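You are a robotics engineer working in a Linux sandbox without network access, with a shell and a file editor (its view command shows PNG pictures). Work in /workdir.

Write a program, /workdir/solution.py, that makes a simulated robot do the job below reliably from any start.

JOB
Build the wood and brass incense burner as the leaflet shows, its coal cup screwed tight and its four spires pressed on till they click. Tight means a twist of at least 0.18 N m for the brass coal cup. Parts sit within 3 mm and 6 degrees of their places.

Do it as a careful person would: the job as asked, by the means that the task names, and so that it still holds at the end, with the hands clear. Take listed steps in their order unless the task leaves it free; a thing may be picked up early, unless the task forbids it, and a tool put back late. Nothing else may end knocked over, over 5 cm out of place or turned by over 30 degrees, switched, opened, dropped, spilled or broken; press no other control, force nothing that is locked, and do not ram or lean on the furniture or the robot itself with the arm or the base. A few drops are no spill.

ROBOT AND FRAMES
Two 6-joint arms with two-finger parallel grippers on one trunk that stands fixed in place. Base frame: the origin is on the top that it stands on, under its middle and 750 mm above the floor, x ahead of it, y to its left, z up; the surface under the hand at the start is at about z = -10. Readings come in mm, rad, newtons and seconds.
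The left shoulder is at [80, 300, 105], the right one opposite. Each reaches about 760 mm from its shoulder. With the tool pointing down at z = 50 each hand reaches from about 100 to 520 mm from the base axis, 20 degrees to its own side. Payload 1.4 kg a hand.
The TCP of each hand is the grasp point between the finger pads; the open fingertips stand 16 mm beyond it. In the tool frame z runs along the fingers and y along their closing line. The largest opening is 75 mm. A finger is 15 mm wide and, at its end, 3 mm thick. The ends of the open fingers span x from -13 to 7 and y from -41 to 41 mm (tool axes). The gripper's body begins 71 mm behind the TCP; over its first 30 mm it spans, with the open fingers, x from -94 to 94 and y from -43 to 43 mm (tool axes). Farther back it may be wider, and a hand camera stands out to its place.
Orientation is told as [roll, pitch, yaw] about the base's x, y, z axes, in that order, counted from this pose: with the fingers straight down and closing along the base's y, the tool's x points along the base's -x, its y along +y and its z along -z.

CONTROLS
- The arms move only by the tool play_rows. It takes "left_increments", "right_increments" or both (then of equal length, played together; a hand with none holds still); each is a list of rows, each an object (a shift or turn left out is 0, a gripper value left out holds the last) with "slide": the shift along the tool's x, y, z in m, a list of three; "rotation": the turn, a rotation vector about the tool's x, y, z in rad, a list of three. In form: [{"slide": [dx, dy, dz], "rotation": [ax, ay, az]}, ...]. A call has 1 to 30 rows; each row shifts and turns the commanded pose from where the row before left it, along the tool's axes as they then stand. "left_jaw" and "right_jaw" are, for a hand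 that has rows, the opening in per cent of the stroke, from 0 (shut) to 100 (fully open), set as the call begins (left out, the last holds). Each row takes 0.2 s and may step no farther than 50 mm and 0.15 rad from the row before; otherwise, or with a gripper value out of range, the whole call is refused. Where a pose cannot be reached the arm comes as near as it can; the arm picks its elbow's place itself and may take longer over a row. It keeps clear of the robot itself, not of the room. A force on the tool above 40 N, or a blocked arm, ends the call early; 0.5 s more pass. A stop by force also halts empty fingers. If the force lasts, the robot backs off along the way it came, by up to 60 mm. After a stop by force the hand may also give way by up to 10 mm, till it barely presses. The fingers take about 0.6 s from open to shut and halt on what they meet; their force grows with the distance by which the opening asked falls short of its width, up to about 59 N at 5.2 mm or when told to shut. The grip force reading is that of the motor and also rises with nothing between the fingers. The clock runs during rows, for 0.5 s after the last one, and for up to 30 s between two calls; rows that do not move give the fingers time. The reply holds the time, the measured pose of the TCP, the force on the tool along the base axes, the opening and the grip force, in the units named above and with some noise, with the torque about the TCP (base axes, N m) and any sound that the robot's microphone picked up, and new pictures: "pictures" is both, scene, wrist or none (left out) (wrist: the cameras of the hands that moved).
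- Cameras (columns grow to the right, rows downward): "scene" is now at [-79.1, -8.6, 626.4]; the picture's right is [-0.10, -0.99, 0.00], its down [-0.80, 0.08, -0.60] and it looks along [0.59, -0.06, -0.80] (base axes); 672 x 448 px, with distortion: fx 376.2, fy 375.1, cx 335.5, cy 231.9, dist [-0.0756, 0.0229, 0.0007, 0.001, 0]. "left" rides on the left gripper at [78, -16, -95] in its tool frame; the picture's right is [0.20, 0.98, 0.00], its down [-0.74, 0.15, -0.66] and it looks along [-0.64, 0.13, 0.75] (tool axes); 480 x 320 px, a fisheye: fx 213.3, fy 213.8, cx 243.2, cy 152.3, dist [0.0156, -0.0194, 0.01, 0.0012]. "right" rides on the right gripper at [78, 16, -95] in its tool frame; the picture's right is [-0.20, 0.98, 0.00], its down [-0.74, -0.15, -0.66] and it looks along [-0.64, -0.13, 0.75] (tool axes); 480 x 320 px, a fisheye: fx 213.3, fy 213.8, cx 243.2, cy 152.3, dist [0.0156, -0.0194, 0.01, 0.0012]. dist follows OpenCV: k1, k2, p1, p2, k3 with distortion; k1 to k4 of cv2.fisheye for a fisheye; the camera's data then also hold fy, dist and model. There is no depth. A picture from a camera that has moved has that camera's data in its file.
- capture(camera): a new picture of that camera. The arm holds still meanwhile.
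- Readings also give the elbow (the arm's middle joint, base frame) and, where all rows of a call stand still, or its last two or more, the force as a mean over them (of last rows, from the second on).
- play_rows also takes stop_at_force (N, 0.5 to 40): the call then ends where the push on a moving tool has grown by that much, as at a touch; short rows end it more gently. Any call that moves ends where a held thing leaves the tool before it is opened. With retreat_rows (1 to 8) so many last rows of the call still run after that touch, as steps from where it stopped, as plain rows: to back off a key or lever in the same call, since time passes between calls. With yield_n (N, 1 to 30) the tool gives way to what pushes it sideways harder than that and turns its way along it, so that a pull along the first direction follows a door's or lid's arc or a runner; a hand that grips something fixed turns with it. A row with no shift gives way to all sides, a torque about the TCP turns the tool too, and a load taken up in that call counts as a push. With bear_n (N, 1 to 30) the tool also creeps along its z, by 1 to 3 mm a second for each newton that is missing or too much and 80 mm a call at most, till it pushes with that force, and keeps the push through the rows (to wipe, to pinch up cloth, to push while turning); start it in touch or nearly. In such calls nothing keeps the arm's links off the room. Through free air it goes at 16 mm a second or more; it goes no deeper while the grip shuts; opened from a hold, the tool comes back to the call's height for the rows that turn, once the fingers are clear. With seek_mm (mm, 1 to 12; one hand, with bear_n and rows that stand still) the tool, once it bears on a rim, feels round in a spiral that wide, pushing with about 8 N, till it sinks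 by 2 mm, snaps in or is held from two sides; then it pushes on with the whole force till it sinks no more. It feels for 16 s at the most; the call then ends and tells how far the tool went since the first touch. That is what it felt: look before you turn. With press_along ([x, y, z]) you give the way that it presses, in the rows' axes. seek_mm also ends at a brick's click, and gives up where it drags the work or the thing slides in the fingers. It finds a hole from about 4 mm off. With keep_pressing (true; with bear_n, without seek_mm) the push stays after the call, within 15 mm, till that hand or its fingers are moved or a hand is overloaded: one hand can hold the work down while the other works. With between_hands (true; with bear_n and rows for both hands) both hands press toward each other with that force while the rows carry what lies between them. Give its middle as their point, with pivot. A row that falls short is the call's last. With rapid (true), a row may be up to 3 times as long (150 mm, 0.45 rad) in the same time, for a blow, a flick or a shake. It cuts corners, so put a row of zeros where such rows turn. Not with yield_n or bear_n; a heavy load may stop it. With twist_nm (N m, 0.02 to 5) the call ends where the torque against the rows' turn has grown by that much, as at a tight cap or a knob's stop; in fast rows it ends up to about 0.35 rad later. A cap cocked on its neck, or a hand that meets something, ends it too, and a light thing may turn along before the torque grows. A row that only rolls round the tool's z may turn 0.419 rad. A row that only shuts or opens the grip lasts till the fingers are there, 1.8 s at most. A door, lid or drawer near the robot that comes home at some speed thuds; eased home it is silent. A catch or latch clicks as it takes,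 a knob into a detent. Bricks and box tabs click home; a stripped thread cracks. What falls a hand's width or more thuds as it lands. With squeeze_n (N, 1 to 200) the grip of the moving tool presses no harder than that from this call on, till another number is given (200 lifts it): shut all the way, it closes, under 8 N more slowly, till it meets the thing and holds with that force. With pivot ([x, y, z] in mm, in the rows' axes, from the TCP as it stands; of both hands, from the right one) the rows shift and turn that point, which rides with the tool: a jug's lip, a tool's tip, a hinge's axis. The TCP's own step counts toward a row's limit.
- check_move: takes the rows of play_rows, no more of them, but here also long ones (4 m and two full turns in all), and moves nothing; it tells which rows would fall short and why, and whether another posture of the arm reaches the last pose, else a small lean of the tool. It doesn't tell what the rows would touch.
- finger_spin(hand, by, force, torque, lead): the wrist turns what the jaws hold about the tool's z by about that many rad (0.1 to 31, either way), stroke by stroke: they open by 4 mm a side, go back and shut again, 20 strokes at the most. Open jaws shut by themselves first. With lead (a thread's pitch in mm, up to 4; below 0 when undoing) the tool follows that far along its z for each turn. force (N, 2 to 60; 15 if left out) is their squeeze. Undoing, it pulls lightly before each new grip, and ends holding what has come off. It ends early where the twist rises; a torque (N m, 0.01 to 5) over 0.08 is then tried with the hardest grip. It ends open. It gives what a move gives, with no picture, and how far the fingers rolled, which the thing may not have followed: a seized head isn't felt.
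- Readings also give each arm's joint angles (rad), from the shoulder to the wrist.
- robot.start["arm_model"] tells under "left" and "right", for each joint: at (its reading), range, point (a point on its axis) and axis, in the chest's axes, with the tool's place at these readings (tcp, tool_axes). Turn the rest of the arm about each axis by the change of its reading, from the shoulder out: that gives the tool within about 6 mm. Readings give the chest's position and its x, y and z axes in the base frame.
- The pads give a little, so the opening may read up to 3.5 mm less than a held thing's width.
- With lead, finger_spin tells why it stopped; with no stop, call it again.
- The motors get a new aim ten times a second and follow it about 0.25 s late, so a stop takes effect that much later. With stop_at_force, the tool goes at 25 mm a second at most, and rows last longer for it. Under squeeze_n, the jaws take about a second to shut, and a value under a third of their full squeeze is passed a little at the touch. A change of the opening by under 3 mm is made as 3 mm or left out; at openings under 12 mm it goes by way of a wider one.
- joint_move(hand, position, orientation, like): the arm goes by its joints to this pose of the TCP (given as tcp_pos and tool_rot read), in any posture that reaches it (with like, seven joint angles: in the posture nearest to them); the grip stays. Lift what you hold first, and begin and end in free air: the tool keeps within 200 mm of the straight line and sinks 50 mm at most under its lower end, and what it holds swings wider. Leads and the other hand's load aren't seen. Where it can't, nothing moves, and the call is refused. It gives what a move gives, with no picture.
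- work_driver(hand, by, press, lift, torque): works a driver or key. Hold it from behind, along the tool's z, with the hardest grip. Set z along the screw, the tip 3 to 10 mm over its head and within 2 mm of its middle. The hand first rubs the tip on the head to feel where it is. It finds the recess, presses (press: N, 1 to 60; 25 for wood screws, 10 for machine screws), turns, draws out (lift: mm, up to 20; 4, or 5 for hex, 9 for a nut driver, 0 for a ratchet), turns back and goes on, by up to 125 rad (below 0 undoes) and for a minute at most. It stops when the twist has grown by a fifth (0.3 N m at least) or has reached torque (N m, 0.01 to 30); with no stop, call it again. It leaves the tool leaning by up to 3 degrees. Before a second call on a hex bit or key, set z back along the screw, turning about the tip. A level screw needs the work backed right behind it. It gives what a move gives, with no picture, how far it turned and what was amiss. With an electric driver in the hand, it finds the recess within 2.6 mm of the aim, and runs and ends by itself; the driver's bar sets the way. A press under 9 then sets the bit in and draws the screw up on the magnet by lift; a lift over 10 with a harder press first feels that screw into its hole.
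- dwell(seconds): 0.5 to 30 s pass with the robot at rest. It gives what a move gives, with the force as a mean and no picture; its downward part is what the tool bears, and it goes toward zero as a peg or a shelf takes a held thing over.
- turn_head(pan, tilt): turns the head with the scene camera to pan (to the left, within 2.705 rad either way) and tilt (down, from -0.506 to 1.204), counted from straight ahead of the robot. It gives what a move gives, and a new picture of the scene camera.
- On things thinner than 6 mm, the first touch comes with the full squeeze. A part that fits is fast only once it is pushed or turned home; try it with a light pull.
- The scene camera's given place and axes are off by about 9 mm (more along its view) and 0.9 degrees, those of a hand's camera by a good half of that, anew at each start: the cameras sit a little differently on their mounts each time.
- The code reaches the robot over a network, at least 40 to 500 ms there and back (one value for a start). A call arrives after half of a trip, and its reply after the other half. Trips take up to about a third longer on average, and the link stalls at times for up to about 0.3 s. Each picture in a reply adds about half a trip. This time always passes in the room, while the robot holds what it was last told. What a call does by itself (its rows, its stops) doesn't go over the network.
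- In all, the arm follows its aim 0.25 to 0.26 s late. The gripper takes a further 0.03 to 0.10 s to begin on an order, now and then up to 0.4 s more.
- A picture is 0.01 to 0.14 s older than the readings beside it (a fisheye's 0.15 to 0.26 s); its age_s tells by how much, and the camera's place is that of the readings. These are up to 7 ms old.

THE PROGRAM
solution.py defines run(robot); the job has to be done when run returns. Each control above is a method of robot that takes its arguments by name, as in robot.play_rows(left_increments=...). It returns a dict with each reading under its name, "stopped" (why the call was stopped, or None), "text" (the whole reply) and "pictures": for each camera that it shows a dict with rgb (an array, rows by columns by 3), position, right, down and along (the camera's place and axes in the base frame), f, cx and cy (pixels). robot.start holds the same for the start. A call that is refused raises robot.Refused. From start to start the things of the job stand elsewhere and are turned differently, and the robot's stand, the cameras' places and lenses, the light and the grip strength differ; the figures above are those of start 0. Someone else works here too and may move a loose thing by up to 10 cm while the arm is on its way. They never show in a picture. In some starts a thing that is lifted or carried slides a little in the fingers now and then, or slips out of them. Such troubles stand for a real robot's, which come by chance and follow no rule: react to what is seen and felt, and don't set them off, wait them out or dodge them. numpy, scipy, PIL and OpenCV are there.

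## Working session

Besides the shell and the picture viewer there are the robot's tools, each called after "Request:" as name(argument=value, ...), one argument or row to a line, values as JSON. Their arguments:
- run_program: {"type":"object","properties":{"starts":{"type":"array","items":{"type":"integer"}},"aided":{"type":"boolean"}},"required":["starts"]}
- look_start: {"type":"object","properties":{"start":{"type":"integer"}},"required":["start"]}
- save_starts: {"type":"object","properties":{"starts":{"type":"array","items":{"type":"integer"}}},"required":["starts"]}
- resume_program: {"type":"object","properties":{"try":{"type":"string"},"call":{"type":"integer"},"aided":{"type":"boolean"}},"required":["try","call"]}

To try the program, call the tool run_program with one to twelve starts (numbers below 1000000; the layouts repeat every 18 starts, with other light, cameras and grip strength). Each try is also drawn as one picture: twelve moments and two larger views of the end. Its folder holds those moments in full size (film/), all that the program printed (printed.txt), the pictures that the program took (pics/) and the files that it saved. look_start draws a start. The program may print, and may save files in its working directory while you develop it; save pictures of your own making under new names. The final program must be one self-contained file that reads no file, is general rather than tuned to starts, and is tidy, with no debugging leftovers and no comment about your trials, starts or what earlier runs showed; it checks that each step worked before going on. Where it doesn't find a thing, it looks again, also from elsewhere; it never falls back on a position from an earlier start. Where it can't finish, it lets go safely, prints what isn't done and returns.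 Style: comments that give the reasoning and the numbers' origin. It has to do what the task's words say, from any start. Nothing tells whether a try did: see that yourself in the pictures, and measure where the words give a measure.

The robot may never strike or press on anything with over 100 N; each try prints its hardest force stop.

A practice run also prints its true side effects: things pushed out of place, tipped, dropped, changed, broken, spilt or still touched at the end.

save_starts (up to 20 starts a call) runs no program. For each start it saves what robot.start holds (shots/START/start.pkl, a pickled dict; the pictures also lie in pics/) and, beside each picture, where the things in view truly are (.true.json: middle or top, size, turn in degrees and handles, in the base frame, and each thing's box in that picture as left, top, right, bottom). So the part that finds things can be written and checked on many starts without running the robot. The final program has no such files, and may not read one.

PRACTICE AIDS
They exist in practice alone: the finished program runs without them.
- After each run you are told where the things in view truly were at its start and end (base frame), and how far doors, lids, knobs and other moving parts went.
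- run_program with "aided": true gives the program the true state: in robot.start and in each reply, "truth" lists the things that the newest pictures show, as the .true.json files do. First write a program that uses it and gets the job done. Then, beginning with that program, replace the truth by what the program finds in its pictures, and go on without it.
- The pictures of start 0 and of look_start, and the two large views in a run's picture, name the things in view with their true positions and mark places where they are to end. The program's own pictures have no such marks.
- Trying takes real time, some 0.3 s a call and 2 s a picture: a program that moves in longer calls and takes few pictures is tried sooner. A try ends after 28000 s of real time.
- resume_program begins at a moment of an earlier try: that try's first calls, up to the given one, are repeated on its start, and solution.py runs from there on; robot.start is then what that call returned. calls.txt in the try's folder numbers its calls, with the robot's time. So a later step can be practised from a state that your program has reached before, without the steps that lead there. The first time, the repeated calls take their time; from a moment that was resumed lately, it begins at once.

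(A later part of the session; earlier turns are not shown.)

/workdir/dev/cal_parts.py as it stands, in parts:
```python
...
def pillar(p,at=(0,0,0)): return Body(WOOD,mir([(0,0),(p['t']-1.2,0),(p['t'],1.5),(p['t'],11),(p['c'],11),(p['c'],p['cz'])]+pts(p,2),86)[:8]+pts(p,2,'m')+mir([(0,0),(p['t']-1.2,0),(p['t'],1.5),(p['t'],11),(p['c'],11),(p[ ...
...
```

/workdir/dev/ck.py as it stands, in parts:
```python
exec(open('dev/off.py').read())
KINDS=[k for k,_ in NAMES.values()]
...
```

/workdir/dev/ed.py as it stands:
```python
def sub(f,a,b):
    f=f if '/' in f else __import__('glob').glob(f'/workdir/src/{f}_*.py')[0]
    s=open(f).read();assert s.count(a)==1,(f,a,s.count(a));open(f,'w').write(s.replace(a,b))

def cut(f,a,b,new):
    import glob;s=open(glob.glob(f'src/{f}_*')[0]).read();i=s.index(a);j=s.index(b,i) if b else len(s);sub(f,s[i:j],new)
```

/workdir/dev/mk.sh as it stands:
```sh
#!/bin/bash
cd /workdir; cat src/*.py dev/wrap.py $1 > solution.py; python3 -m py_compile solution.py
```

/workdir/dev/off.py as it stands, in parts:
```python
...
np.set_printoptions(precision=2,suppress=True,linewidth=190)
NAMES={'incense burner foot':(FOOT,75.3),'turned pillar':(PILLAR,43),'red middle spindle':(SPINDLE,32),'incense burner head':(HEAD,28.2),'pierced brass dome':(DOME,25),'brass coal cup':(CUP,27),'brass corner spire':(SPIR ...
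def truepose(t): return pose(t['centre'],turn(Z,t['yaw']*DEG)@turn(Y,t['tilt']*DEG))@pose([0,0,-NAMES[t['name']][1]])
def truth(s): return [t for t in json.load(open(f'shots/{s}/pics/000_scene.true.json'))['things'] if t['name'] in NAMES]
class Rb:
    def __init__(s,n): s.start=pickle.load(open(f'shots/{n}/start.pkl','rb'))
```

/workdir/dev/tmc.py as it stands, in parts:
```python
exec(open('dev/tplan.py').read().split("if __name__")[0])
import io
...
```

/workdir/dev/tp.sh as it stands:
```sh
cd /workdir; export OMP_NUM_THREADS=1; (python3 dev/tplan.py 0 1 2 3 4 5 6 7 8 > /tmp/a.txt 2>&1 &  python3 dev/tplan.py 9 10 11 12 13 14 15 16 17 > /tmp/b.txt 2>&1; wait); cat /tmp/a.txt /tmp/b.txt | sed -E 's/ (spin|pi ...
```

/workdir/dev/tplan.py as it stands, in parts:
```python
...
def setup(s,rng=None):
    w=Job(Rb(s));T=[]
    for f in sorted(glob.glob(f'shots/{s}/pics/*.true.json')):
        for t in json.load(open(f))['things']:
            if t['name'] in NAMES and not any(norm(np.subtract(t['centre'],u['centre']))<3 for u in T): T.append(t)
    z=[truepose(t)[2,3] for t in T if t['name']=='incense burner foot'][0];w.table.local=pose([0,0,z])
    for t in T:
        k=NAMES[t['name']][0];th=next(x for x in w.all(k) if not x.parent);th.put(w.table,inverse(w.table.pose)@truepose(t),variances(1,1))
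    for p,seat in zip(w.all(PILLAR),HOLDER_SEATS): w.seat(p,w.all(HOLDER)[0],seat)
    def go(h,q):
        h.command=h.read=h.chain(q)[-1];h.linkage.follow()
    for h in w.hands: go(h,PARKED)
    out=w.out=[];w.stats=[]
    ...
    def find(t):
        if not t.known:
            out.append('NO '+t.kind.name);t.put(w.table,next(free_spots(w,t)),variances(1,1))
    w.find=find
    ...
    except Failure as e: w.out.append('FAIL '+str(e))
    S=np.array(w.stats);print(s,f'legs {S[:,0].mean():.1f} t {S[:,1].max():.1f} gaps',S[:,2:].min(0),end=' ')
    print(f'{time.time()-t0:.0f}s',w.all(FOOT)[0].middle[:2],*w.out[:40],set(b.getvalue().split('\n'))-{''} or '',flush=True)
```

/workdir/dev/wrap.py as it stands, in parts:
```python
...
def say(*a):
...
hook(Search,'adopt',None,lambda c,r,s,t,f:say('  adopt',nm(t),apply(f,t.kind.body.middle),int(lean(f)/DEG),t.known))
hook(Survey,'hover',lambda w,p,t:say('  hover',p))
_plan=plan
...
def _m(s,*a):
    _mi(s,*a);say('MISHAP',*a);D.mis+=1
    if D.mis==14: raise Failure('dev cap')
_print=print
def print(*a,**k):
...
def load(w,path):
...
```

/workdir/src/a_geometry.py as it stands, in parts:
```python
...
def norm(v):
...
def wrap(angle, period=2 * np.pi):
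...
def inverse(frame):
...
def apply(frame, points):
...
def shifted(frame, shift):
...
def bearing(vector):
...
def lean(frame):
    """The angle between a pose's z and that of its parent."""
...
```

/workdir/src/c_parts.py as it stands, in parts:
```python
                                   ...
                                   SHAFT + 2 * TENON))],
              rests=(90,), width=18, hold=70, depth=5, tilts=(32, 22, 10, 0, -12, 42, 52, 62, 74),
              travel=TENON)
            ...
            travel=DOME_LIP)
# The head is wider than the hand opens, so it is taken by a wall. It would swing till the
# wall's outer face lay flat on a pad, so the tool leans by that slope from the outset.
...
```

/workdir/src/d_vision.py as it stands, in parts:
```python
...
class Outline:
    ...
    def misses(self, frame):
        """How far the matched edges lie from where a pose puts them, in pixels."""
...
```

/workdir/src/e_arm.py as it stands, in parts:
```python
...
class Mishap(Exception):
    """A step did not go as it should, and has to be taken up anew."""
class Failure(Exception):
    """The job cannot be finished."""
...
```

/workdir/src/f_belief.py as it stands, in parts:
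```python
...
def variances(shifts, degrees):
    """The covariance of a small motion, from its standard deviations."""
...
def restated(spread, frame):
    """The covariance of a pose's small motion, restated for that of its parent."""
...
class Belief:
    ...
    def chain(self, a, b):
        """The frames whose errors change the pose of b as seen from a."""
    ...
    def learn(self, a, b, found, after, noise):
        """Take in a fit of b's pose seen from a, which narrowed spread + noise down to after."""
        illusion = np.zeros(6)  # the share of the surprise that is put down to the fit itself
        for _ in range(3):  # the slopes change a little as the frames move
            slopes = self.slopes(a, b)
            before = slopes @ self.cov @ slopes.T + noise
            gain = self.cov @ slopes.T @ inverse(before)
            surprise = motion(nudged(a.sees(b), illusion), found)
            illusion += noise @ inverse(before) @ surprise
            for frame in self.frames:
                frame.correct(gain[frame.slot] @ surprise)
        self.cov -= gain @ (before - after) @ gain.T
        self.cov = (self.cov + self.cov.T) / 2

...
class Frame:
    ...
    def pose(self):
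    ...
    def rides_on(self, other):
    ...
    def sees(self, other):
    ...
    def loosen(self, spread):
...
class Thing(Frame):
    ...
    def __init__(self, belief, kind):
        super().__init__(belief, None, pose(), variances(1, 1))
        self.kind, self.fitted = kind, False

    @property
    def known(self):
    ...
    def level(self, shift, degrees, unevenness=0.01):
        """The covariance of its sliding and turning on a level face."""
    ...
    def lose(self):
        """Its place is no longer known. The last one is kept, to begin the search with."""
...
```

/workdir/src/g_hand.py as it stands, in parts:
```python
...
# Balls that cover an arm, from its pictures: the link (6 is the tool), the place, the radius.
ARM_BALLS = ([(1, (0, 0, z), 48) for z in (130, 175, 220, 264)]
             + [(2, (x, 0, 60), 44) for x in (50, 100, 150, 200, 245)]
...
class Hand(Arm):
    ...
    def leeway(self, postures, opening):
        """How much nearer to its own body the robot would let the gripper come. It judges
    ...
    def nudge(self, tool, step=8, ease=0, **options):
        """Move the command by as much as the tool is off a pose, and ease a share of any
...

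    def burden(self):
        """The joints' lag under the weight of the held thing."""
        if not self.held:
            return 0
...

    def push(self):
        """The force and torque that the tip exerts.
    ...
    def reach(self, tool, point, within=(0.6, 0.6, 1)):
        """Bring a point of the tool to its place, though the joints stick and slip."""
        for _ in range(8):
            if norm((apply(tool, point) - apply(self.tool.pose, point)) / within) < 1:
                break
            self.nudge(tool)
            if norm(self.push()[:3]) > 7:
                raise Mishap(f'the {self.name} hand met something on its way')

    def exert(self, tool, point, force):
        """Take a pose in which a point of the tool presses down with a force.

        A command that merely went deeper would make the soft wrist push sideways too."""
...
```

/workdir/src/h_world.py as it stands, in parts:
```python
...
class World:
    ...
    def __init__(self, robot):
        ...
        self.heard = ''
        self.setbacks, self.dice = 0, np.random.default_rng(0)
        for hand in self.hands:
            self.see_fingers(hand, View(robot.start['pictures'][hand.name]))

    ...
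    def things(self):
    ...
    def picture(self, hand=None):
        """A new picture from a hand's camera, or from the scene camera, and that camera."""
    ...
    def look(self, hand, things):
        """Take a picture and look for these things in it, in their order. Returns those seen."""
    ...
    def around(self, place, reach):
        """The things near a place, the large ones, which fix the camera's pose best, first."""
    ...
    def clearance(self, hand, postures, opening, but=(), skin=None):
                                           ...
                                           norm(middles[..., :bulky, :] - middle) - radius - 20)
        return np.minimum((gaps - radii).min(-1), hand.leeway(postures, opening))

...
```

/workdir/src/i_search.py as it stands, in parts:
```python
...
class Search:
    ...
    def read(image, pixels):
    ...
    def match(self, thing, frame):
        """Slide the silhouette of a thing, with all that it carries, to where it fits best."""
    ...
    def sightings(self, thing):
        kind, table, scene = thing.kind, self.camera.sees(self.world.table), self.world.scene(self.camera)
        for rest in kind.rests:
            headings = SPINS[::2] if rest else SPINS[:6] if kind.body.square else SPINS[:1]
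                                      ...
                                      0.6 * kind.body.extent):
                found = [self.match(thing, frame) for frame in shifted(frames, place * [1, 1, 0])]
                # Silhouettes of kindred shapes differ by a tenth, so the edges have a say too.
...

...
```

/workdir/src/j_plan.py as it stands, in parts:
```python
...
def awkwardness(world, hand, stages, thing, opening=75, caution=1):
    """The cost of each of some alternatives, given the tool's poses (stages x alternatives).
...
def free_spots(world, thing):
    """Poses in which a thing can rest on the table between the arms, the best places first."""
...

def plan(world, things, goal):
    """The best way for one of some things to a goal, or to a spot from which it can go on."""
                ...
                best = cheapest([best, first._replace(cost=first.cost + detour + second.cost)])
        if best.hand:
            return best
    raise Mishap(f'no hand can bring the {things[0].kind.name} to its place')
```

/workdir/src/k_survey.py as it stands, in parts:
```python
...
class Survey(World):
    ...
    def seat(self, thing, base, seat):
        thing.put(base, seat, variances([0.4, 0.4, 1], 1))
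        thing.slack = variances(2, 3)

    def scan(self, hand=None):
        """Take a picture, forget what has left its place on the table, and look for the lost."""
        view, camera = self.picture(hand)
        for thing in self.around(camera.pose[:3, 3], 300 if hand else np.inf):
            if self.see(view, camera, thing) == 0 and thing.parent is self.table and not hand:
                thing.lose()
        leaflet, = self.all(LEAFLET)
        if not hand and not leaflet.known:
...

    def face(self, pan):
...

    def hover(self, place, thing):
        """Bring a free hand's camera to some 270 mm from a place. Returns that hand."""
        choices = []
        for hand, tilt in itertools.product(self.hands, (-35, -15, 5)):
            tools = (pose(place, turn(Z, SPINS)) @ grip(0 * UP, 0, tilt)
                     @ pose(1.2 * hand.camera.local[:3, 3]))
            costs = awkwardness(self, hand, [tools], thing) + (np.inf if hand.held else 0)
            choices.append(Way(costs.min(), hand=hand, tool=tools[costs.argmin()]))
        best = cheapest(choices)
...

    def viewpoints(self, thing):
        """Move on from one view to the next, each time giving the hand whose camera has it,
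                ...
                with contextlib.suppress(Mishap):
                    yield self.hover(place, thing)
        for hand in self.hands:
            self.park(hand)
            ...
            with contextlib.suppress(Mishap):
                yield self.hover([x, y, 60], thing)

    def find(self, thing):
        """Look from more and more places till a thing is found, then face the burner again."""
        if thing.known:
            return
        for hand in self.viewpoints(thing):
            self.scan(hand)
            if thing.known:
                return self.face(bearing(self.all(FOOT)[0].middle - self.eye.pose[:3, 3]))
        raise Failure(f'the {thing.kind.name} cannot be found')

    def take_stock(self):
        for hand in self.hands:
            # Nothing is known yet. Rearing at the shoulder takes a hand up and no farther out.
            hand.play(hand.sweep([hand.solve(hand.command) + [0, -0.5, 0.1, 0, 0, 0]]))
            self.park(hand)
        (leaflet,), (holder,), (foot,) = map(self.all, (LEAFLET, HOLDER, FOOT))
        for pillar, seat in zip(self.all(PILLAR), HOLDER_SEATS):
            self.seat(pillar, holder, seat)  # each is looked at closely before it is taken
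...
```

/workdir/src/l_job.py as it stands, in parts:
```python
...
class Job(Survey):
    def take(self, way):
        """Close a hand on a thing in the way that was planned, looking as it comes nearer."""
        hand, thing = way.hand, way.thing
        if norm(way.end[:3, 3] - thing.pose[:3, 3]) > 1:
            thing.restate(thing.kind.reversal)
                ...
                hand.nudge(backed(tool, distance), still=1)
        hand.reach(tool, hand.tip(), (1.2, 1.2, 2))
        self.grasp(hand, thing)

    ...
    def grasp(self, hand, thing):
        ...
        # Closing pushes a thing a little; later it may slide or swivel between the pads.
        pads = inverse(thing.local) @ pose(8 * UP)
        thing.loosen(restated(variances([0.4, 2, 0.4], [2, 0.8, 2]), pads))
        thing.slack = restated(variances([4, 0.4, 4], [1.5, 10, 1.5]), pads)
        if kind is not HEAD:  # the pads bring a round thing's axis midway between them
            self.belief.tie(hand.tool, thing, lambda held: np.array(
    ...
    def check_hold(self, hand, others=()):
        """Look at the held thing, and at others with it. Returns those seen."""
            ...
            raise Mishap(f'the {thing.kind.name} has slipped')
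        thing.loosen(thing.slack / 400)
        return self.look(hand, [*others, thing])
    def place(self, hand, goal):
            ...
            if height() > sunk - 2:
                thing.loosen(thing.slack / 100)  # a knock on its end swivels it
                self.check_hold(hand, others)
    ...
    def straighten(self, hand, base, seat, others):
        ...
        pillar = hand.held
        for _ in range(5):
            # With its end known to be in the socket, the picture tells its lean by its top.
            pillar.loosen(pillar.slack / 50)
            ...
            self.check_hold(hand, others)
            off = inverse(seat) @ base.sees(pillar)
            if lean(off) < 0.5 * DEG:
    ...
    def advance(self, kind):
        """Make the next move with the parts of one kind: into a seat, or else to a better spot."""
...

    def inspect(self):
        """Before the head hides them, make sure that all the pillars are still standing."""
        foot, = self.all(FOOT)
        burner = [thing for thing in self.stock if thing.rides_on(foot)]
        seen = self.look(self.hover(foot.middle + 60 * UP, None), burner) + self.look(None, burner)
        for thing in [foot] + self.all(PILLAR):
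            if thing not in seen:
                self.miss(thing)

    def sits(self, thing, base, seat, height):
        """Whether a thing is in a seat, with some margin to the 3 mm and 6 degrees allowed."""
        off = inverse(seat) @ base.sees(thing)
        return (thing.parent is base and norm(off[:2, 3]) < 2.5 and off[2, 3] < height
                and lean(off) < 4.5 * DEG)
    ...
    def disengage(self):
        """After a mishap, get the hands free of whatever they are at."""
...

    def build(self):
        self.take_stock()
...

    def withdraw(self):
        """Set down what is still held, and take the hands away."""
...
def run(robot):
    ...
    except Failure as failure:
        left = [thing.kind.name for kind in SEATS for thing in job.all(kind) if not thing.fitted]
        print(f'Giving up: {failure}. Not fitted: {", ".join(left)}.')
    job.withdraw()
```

```bash
cd /workdir && cat > /tmp/t.py <<'EOF'
exec(open('dev/off.py').read())
seen=set()
for d in sorted(glob.glob('runs/0[2-4]*')):
    n=int(d.split('start')[1])
    if n in seen or n<18: continue
    try: S=pickle.load(open(d+'/start.pkl','rb'))
    except: continue
    if not S.get('truth'): continue
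    seen.add(n);A={t['name']:t for t in S['truth']};B={t['name']:t for t in truth(n%18)}
    print(n,*[f"{np.subtract(A[k]['centre'],B[k]['centre'])[:2]}{A[k]['yaw']-B[k]['yaw']:.0f}" for k in ('incense burner foot','incense burner head','pillar holder') if k in A and k in B],end=' | ')
EOF
python3 /tmp/t.py
```

```text
36 [0. 0.]0 [0. 0.]0 [0. 0.]0 | 37 [0. 0.]0 [0. 0.]0 [0. 0.]0 | 41 [ 51. -49.]0 [ 51. -49.]0 [ 51. -49.]0 | 42 [0. 0.]0 [0. 0.]0 [0. 0.]0 | 43 [-100.  -49.]0 [-100.  -49.]0 [-101.  -49.]0 | 45 [0. 0.]0 [0. 0.]0 [0. 0.]0 | 46 [0. 0.]0 [0. 0.]0 [0. 0.]0 | 47 [0. 0.]0 [0. 0.]0 [0. 0.]0 | 48 [0. 0.]0 [0. 0.]0 [0. 0.]0 | 50 [0. 0.]0 [0. 0.]0 [0. 0.]0 | 52 [0. 0.]0 [0. 0.]0 [0. 0.]0 | 53 [0. 0.]0 [0. 0.]0 [0. 0.]0 | 38 [-1. 50.]0 [-1. 50.]0 [-1. 50.]0 | 39 [0. 0.]0 [0. 0.]0 [0. 0.]0 | 44 [0. 0.]0 [0. 0.]0 [0. 0.]0 | 49 [0. 0.]0 [0. 0.]0 [0. 0.]0 | 51 [0. 0.]0 [0. 0.]0 [0. 0.]0 | 
```

```bash
cd /workdir && cat > /tmp/e.py <<'EOF'
exec(open('dev/ed.py').read())
sub('c',"tilts=(32, 22, 10, 0, -12, 42, 52, 62, 74)","tilts=(24, 32, 14, 2, -12, 42, 52, 62, 74)")
sub('c',"# The head is wider than","""# A camera that is level with a pillar's top can hardly tell whether it leans that way.
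PILLAR.grips = [(hold, cost + (lean(hold) < 145 * DEG)) for hold, cost in PILLAR.grips]
# The head is wider than""")
sub('g',"[(1, (0, 0, z), 48) for z in (130, 175, 220, 264)]","[(1, (0, y, z), 48) for y, z in ((0, 130), (0, 175), (0, 220), (20, 264), (-20, 264))]")
cut('g',"        for _ in range(8):\n            if norm((apply(tool, point)","            if norm(self.push()[:3]) > 7","""        for _ in range(8):
            miss = apply(tool, point) - apply(self.tool.pose, point)
            if norm(miss / within) < 1:
                break
            if -self.push()[Z] > 2.5 and -4 < miss[Z] < 0:  # it drags on something, so stay above that
                tool = shifted(tool, (0.7 - miss[Z]) * UP)
                self.exert(tool, point, 0)
            else:
                self.nudge(tool)
""")
sub('g',"    def burden(self):","""    def slip(self, shifts, degrees):
        \"\"\"The covariance of the held thing's moving between the pads, by the tool's axes.\"\"\"
        return restated(variances(shifts, degrees), inverse(self.held.local) @ pose(8 * UP))

    def burden(self):""")
cut('l',"        pads = inverse(thing.local)","        if kind is not HEAD:","""        thing.loosen(hand.slip([0.3, 2, 0.3], [2, 0.6, 2]))
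        thing.slack = hand.slip([4, 0.4, 4], [1.5, 10, 1.5])
""")
sub('l',"thing.loosen(thing.slack / 400)","thing.loosen(hand.slip([0.12, 0.02, 0.2], [0.1, 0.5, 0.1]))")
sub('l',"thing.loosen(thing.slack / 100)  # a knock on its end swivels it","thing.loosen(hand.slip([0.1, 0, 0.4], [0.15, 1.4, 0.15]))  # a knock swivels it")
cut('l',"        for _ in range(5):\n            # With its end known","            off = inverse(seat) @ base.sees(pillar)","""        for _ in range(3):
            # With its end known to be in the socket, the pictures tell its lean by its top.
            pillar.loosen(hand.slip([0.1, 0, 0.4], [0.15, 1.4, 0.15]))
            base.loosen(base.level(0.3, 0.2))  # a push of 1.5 N slides the foot
            hand.linkage.loosen(hand.linkage.slack / 40)
            self.belief.tie(base, pillar, lambda held: (held - seat)[:2, 3] / 0.3)
            self.check_hold(hand, others)
            self.look(None, others + [pillar])
""")
sub('k',"thing.put(base, seat, variances([0.4, 0.4, 1], 1))","thing.put(base, seat, variances([0.4, 0.4, 1], 0.3 if thing.kind is PILLAR else 1))")
# daring
sub('h',"        self.setbacks, self.dice = 0, np.random.default_rng(0)\n","        self.setbacks, self.dice = 0, np.random.default_rng(0)\n        self.daring = 0  # how much of the margin to the robot's own body is given up\n")
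sub('h',"hand.leeway(postures, opening))","hand.leeway(postures, opening) + self.daring)")
sub('j',"def plan(world, things, goal):","def any_way(world, things, goal):")
cut('j',"        if best.hand:\n            return best",None,'''        if best.hand:
            break
    return best


def plan(world, things, goal):
    """If there is no way, go nearer to the robot's body: it keeps clear of that by itself."""
    for need in (0, 6, 12):
        world.daring = need + 2 * min(world.setbacks, 4)
        way = any_way(world, things, goal)
        if way.hand:
            return way
    things[0].lose()  # perhaps it was seen wrongly
    raise Mishap(f'no hand can bring the {things[0].kind.name} to its place')


''')
# search
sub('f',"self.kind, self.fitted = kind, False","self.kind, self.fitted = kind, False\n        self.upset = False  # whether it may lie in another way than the usual one\n        self.misses = []  # the places where a close look did not show it")
sub('i',"        for rest in kind.rests:","        for rest in kind.rests[:None if thing.upset else 1]:")
sub('i',"""                found = [self.match(thing, frame) for""","""                if not self.view.fisheye and sum(norm((place - at)[:2]) < 25 for at in thing.misses) > 1:
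                    continue  # something else looks like it from afar
                found = [self.match(thing, frame) for""")
cut('k',"    def scan(self","        leaflet, = self.all(LEAFLET)",'''    def scan(self, hand=None):
        """Take a picture, and look in it for the things whose places are not known."""
        view, camera = self.picture(hand)
        for thing in self.around(camera.pose[:3, 3], 300 if hand else np.inf):
            self.see(view, camera, thing)
''')
cut('k',"        if thing.known:\n            return\n        for hand in self.viewpoints","    def take_stock",'''        if thing.known:
            return
        for _ in range(2):
            for hand in self.viewpoints(thing):
                self.scan(hand)
                if thing.known:
                    return self.face(bearing(self.all(FOOT)[0].middle - self.eye.pose[:3, 3]))
            # It may have been knocked over, or taken for another part: all those are sought anew.
            thing.upset = True
            for other in self.stock:
                if other.parent is self.table and other.kind in SEATS:
                    other.lose()
        raise Failure(f'the {thing.kind.name} cannot be found')

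''')
sub('k',"(-35, -15, 5))","(-35, -15, 5, 22, 40))")
sub('k',"choices.append(Way(costs.min(), hand=hand","choices.append(Way(costs.min() + max(tilt, 0) / 20, hand=hand")
sub('l',"""        hand, thing = way.hand, way.thing
""","""        hand, thing = way.hand, way.thing
""")
sub('l',"""        hand.reach(tool, hand.tip(), (1.2, 1.2, 2))
""","""        thing.upset = True
        hand.reach(tool, hand.tip(), (1.2, 1.2, 2))
""")
sub('l',"        thing.lose()\n        raise Mishap(f'the {thing.kind.name} is not","        thing.misses.append(thing.middle)\n        thing.lose()\n        raise Mishap(f'the {thing.kind.name} is not")
cut('l',"    def inspect(self):","    def sits(",'''    def inspect(self):
        """Make sure that the pillars still stand, for one that jumps out may take others along."""
        foot, = self.all(FOOT)
        burner = [thing for thing in self.around(foot.middle, 90) if thing.rides_on(foot)]
        unseen = {pillar for pillar in self.all(PILLAR) if pillar.fitted}
        for hand in self.viewpoints(foot, False):
            unseen -= set(self.look(hand, burner))
            if not unseen:
                return
        for thing in [foot] if foot not in self.look(None, [foot]) else unseen:
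            thing.lose()

''')
cut('l',"    def build(self):","    def withdraw",'''    def left(self):
        """The parts that are not yet fitted, in the leaflet's order."""
        return [thing for kind in SEATS for thing in self.all(kind) if not thing.fitted]

    def build(self):
        self.take_stock()
        for _ in range(80):  # about 16 moves are needed if all goes well
            left = self.left()
            if not left:
                return
            if self.setbacks > 10:
                break
            try:
                if left[0].kind in (PILLAR, HEAD) and not any(hand.held for hand in self.hands):
                    self.find(*self.all(FOOT))
                    self.inspect()
                for thing in self.all(FOOT) + self.left():  # the later ones so as not to hit them
                    self.find(thing)
                self.advance(self.left()[0].kind)
            except Mishap as mishap:
                print(f'Taking it up anew: {mishap}.')
                self.setbacks += 1
                with contextlib.suppress(Mishap):
                    self.disengage()
            if len(self.left()) < len(left):
                self.setbacks = 0
        raise Failure('too many moves have failed')

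''')
sub('l',"        left = [thing.kind.name for kind in SEATS for thing in job.all(kind) if not thing.fitted]\n","        left = [thing.kind.name for thing in job.left()]\n")
EOF
python3 /tmp/e.py; grep -n "def viewpoints" -A22 src/k_survey.py | head -3
```

```text
59:    def viewpoints(self, thing):
60-        """Move on from one view to the next, each time giving the hand whose camera has it,
61-        or None for the scene camera."""
```

Request:
save_starts(
  starts=[1000,1001,1002,1003,1004,1005,1006,1007,1008,1009,1010,1011,1012,1013,1014,1015,1016,1017,1018,1019],
)

```text
shots/1000: start.pkl, pics/000_scene.true.json, pics/000_right.true.json, pics/000_left.true.json
shots/1001: start.pkl, pics/000_scene.true.json, pics/000_right.true.json, pics/000_left.true.json
shots/1002: start.pkl, pics/000_scene.true.json, pics/000_right.true.json, pics/000_left.true.json
shots/1003: start.pkl, pics/000_scene.true.json, pics/000_right.true.json, pics/000_left.true.json
shots/1004: start.pkl, pics/000_scene.true.json, pics/000_right.true.json, pics/000_left.true.json
shots/1005: start.pkl, pics/000_scene.true.json, pics/000_right.true.json, pics/000_left.true.json
shots/1006: start.pkl, pics/000_scene.true.json, pics/000_right.true.json, pics/000_left.true.json
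shots/1007: start.pkl, pics/000_scene.true.json, pics/000_right.true.json, pics/000_left.true.json
shots/1008: start.pkl, pics/000_scene.true.json, pics/000_right.true.json, pics/000_left.true.json
shots/1009: start.pkl, pics/000_scene.true.json, pics/000_right.true.json, pics/000_left.true.json
shots/1010: start.pkl, pics/000_scene.true.json, pics/000_right.true.json, pics/000_left.true.json
shots/1011: start.pkl, pics/000_scene.true.json, pics/000_right.true.json, pics/000_left.true.json
shots/1012: start.pkl, pics/000_scene.true.json, pics/000_right.true.json, pics/000_left.true.json
shots/1013: start.pkl, pics/000_scene.true.json, pics/000_right.true.json, pics/000_left.true.json
shots/1014: start.pkl, pics/000_scene.true.json, pics/000_right.true.json, pics/000_left.true.json
shots/1015: start.pkl, pics/000_scene.true.json, pics/000_right.true.json, pics/000_left.true.json
shots/1016: start.pkl, pics/000_scene.true.json, pics/000_right.true.json, pics/000_left.true.json
shots/1017: start.pkl, pics/000_scene.true.json, pics/000_right.true.json, pics/000_left.true.json
shots/1018: start.pkl, pics/000_scene.true.json, pics/000_right.true.json, pics/000_left.true.json
shots/1019: start.pkl, pics/000_scene.true.json, pics/000_right.true.json, pics/000_left.true.json
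```

```bash
cd /workdir && cat > /tmp/e.py <<'EOF'
exec(open('dev/ed.py').read())
cut('l',"        burner = [thing for thing in self.around(foot.middle, 90)","    def sits(",'''        verdicts = {thing: [] for thing in self.stock if thing is foot or thing.fitted}
        for hand in self.close_views(foot):
            view, camera = self.picture(hand)
            for thing, verdict in verdicts.items():
                verdict.append(self.see(view, camera, thing))
            if all(map(any, verdicts.values())):
                return
        for thing, verdict in verdicts.items():
            if foot.known and 0 in verdict and not any(verdict):
                thing.lose()

''')
sub('k',"    def viewpoints(self, thing):\n        \"\"\"Move on from one view to the next,","    def close_views(self, thing):\n        \"\"\"Go through the views nearest at hand,")
sub('k',"""                    yield self.hover(place, thing)
""","""                    yield self.hover(place)

    def wide_views(self):
        \"\"\"Likewise through views of the whole table.\"\"\"
""")
sub('k',"yield self.hover([x, y, 60], thing)","yield self.hover([x, y, 60])")
sub('k',"def hover(self, place, thing)","def hover(self, place)")
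sub('k',"awkwardness(self, hand, [tools], thing)","awkwardness(self, hand, [tools], None)")
sub('k',"self.viewpoints(thing):","itertools.chain(self.close_views(thing), self.wide_views()):")
sub('dev/wrap.py',"lambda w,p,t:say('  hover',p)","lambda w,p:say('  hover',p)")
sub('dev/wrap.py',"D.mis==14","D.mis==25")
sub('dev/tplan.py',"""    for f in sorted(glob.glob(f'shots/{s}/pics/*.true.json')):
        for t in json.load(open(f))['things']:
""","""    A={t['name']:t for t in truth(s)};B={t['name']:t for t in truth(s%18)};k=next(k for k in('incense burner foot','incense burner head','pillar holder') if k in A and k in B);w.sh=np.subtract(A[k]['centre'],B[k]['centre'])
    for f in sorted(glob.glob(f'shots/{s}/pics/*.true.json'))+sorted(glob.glob(f'shots/{s%18}/pics/*.true.json')):
        for t in json.load(open(f))['things']:
            if f'/{s}/' not in f: t['centre']=t['centre']+w.sh
""")
sub('dev/tplan.py',"print(s,f'legs","print(s,w.sh,f'legs")
sub('dev/tplan.py',"            out.append('NO '+t.kind.name);t.put(w.table,next(free_spots(w,t)),variances(1,1))","            out.append('NO '+t.kind.name);t.put(w.table,inverse(w.table.pose)@t.local if t.local[:2,3].any() else next(free_spots(w,t)),variances(1,1))")
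EOF
python3 /tmp/e.py; cat > dev/shifts.py <<'EOF'
exec(open('dev/off.py').read())
for s in range(int(sys.argv[1]),int(sys.argv[2])):
    A={t['name']:t for t in truth(s)};B={t['name']:t for t in truth(s%18)};k=next(k for k in('incense burner foot','incense burner head','pillar holder') if k in A and k in B)
    d=np.subtract(A[k]['centre'],B[k]['centre'])
    if norm(d[:2])>5: print(s,s%18,d,end=' | ')
EOF
python3 dev/shifts.py 1000 1020
```

```text
1000 10 [  15. -199.   -4.] | 1010 2 [-1. 50.  3.] | 1013 5 [ 51. -49.  -6.] | 1014 6 [  6. 100.   7.] | 1015 7 [-100.  -49.    2.] | 1016 8 [  43. -152.    9.] | 
```

Request:
save_starts(
  starts=[1020,1021,1022,1023,1024,1025,1026,1027,1028,1029,1030,1031,1032,1033,1034,1035,1036,1037,1038,1039],
)

```text
shots/1020: start.pkl, pics/000_scene.true.json, pics/000_right.true.json, pics/000_left.true.json
shots/1021: start.pkl, pics/000_scene.true.json, pics/000_right.true.json, pics/000_left.true.json
shots/1022: start.pkl, pics/000_scene.true.json, pics/000_right.true.json, pics/000_left.true.json
shots/1023: start.pkl, pics/000_scene.true.json, pics/000_right.true.json, pics/000_left.true.json
shots/1024: start.pkl, pics/000_scene.true.json, pics/000_right.true.json, pics/000_left.true.json
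shots/1025: start.pkl, pics/000_scene.true.json, pics/000_right.true.json, pics/000_left.true.json
shots/1026: start.pkl, pics/000_scene.true.json, pics/000_right.true.json, pics/000_left.true.json
shots/1027: start.pkl, pics/000_scene.true.json, pics/000_right.true.json, pics/000_left.true.json
shots/1028: start.pkl, pics/000_scene.true.json, pics/000_right.true.json, pics/000_left.true.json
shots/1029: start.pkl, pics/000_scene.true.json, pics/000_right.true.json, pics/000_left.true.json
shots/1030: start.pkl, pics/000_scene.true.json, pics/000_right.true.json, pics/000_left.true.json
shots/1031: start.pkl, pics/000_scene.true.json, pics/000_right.true.json, pics/000_left.true.json
shots/1032: start.pkl, pics/000_scene.true.json, pics/000_right.true.json, pics/000_left.true.json
shots/1033: start.pkl, pics/000_scene.true.json, pics/000_right.true.json, pics/000_left.true.json
shots/1034: start.pkl, pics/000_scene.true.json, pics/000_right.true.json, pics/000_left.true.json
shots/1035: start.pkl, pics/000_scene.true.json, pics/000_right.true.json, pics/000_left.true.json
shots/1036: start.pkl, pics/000_scene.true.json, pics/000_right.true.json, pics/000_left.true.json
shots/1037: start.pkl, pics/000_scene.true.json, pics/000_right.true.json, pics/000_left.true.json
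shots/1038: start.pkl, pics/000_scene.true.json, pics/000_right.true.json, pics/000_left.true.json
shots/1039: start.pkl, pics/000_scene.true.json, pics/000_right.true.json, pics/000_left.true.json
```

Request:
save_starts(
  starts=[1040,1041,1042,1043,1044,1045,1046,1047,1048,1049,1050,1051,1052,1053,1054,1055,1056,1057,1058,1059],
)

```text
shots/1040: start.pkl, pics/000_scene.true.json, pics/000_right.true.json, pics/000_left.true.json
shots/1041: start.pkl, pics/000_scene.true.json, pics/000_right.true.json, pics/000_left.true.json
shots/1042: start.pkl, pics/000_scene.true.json, pics/000_right.true.json, pics/000_left.true.json
shots/1043: start.pkl, pics/000_scene.true.json, pics/000_right.true.json, pics/000_left.true.json
shots/1044: start.pkl, pics/000_scene.true.json, pics/000_right.true.json, pics/000_left.true.json
shots/1045: start.pkl, pics/000_scene.true.json, pics/000_right.true.json, pics/000_left.true.json
shots/1046: start.pkl, pics/000_scene.true.json, pics/000_right.true.json, pics/000_left.true.json
shots/1047: start.pkl, pics/000_scene.true.json, pics/000_right.true.json, pics/000_left.true.json
shots/1048: start.pkl, pics/000_scene.true.json, pics/000_right.true.json, pics/000_left.true.json
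shots/1049: start.pkl, pics/000_scene.true.json, pics/000_right.true.json, pics/000_left.true.json
shots/1050: start.pkl, pics/000_scene.true.json, pics/000_right.true.json, pics/000_left.true.json
shots/1051: start.pkl, pics/000_scene.true.json, pics/000_right.true.json, pics/000_left.true.json
shots/1052: start.pkl, pics/000_scene.true.json, pics/000_right.true.json, pics/000_left.true.json
shots/1053: start.pkl, pics/000_scene.true.json, pics/000_right.true.json, pics/000_left.true.json
shots/1054: start.pkl, pics/000_scene.true.json, pics/000_right.true.json, pics/000_left.true.json
shots/1055: start.pkl, pics/000_scene.true.json, pics/000_right.true.json, pics/000_left.true.json
shots/1056: start.pkl, pics/000_scene.true.json, pics/000_right.true.json, pics/000_left.true.json
shots/1057: start.pkl, pics/000_scene.true.json, pics/000_right.true.json, pics/000_left.true.json
shots/1058: start.pkl, pics/000_scene.true.json, pics/000_right.true.json, pics/000_left.true.json
shots/1059: start.pkl, pics/000_scene.true.json, pics/000_right.true.json, pics/000_left.true.json
```

```bash
cd /workdir && python3 dev/shifts.py 1020 1060
```

```text
1028 2 [-1. 50.  1.] | 1033 7 [-100.  -49.   -5.] | 1046 2 [-1. 50.  3.] | 1049 5 [ 51. -49.  -9.] | 1051 7 [-100.  -49.   -3.] | 
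```

```bash
cd /workdir && export OMP_NUM_THREADS=1; (timeout 500 python3 dev/tplan.py 1000 1010 1013 1028 1046 > /tmp/a.txt 2>&1 &  timeout 500 python3 dev/tplan.py 1014 1015 1016 1033 1049 > /tmp/b.txt 2>&1; wait); cat /tmp/a.txt /tmp/b.txt | sed -E 's/ (spin|pill|head|dome|cup)[LR][0]\.[0-9]//g; s/spir([LR])/\1/g'
```

```text
1000 [  15. -199.   -4.] legs 2.1 t 2.3 gaps [19. 30. -2.] 19s [417.  29.] cupR1.8 (100) L1.2 L3.1 ! L2.1 L3.5 ! L4.0 L3.0 ! L8.9T L1.9 R3.1 ! 
1010 [-1. 50.  3.] legs 1.8 t 3.2 gaps [21. 29. -1.] 22s [ 428. -143.] cupR1.2 (120) L1.3 R2.3 ! L1.4 R3.1 ! R1.5 R3.0 ! L8.3T L1.9 R3.2 ! 
1013 [ 51. -49.  -6.] legs 1.9 t 4.0 gaps [11. 20. -8.] 22s [309. -65.] cupL1.7 (130) R2.4 ! L3.1 L3.1 ! L3.2 L2.6 ! L5.4T L2.0 R3.1 ! 
1028 [-1. 50.  1.] legs 1.8 t 4.4 gaps [20. 30. -1.] 21s [ 428. -143.] cupR1.2 (120) L1.3 R2.3 ! L1.4 R3.1 ! R1.5 R3.0 ! L8.3T L1.9 R3.2 ! 
1046 [-1. 50.  3.] legs 1.8 t 2.5 gaps [20. 30. -1.] 20s [ 428. -143.] cupR1.2 (120) L1.3 R2.3 ! L1.4 R3.1 ! R1.5 R3.0 ! L8.3T L1.9 R3.2 ! 
1014 [  6. 100.   7.] legs 1.8 t 1.5 gaps [15. 26. -5.] 16s [ 208. -114.] cupR1.3 (120) L1.4 R2.9 ! R1.9 R3.3 ! R2.0 L3.1 ! L10.4Te L2.2 R3.1 ! 
1015 [-100.  -49.    2.] legs 1.9 t 1.7 gaps [22. 31. -8.] 20s [ 309. -425.] cupL4.4T cupR1.2 (130) L1.1 R3.2 ! L1.7 R3.2 ! L5.9 R3.1 ! R7.4T R1.8 R3.2 ! 
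1016 [  43. -152.    9.] legs 2.0 t 3.3 gaps [24. 36. -4.] 21s [ 432. -159.] pillR1.0 cupR6.1T cupR1.2 (120) L1.2 R3.1 ! L1.2 L2.9 ! L1.3 R2.4 ! L2.9 R3.4 ! 
1033 [-100.  -49.   -5.] legs 2.0 t 1.8 gaps [20. 28. -8.] 21s [ 309. -425.] cupR5.3 (130) L1.3 R3.1 ! L1.7 R3.2 ! L7.4Te R1.8 R3.1 ! R7.7T R2.1 R3.1 ! 
1049 [ 51. -49.  -9.] legs 1.9 t 5.3 gaps [ 13.  22. -13.] 21s [309. -65.] cupL1.7 (130) R2.4 ! L3.4 L3.0 ! L3.5 L2.5 ! L5.3T L2.0 R3.1 ! 
```

```bash
cd /workdir && bash dev/mk.sh
```

```text
(no output)
```

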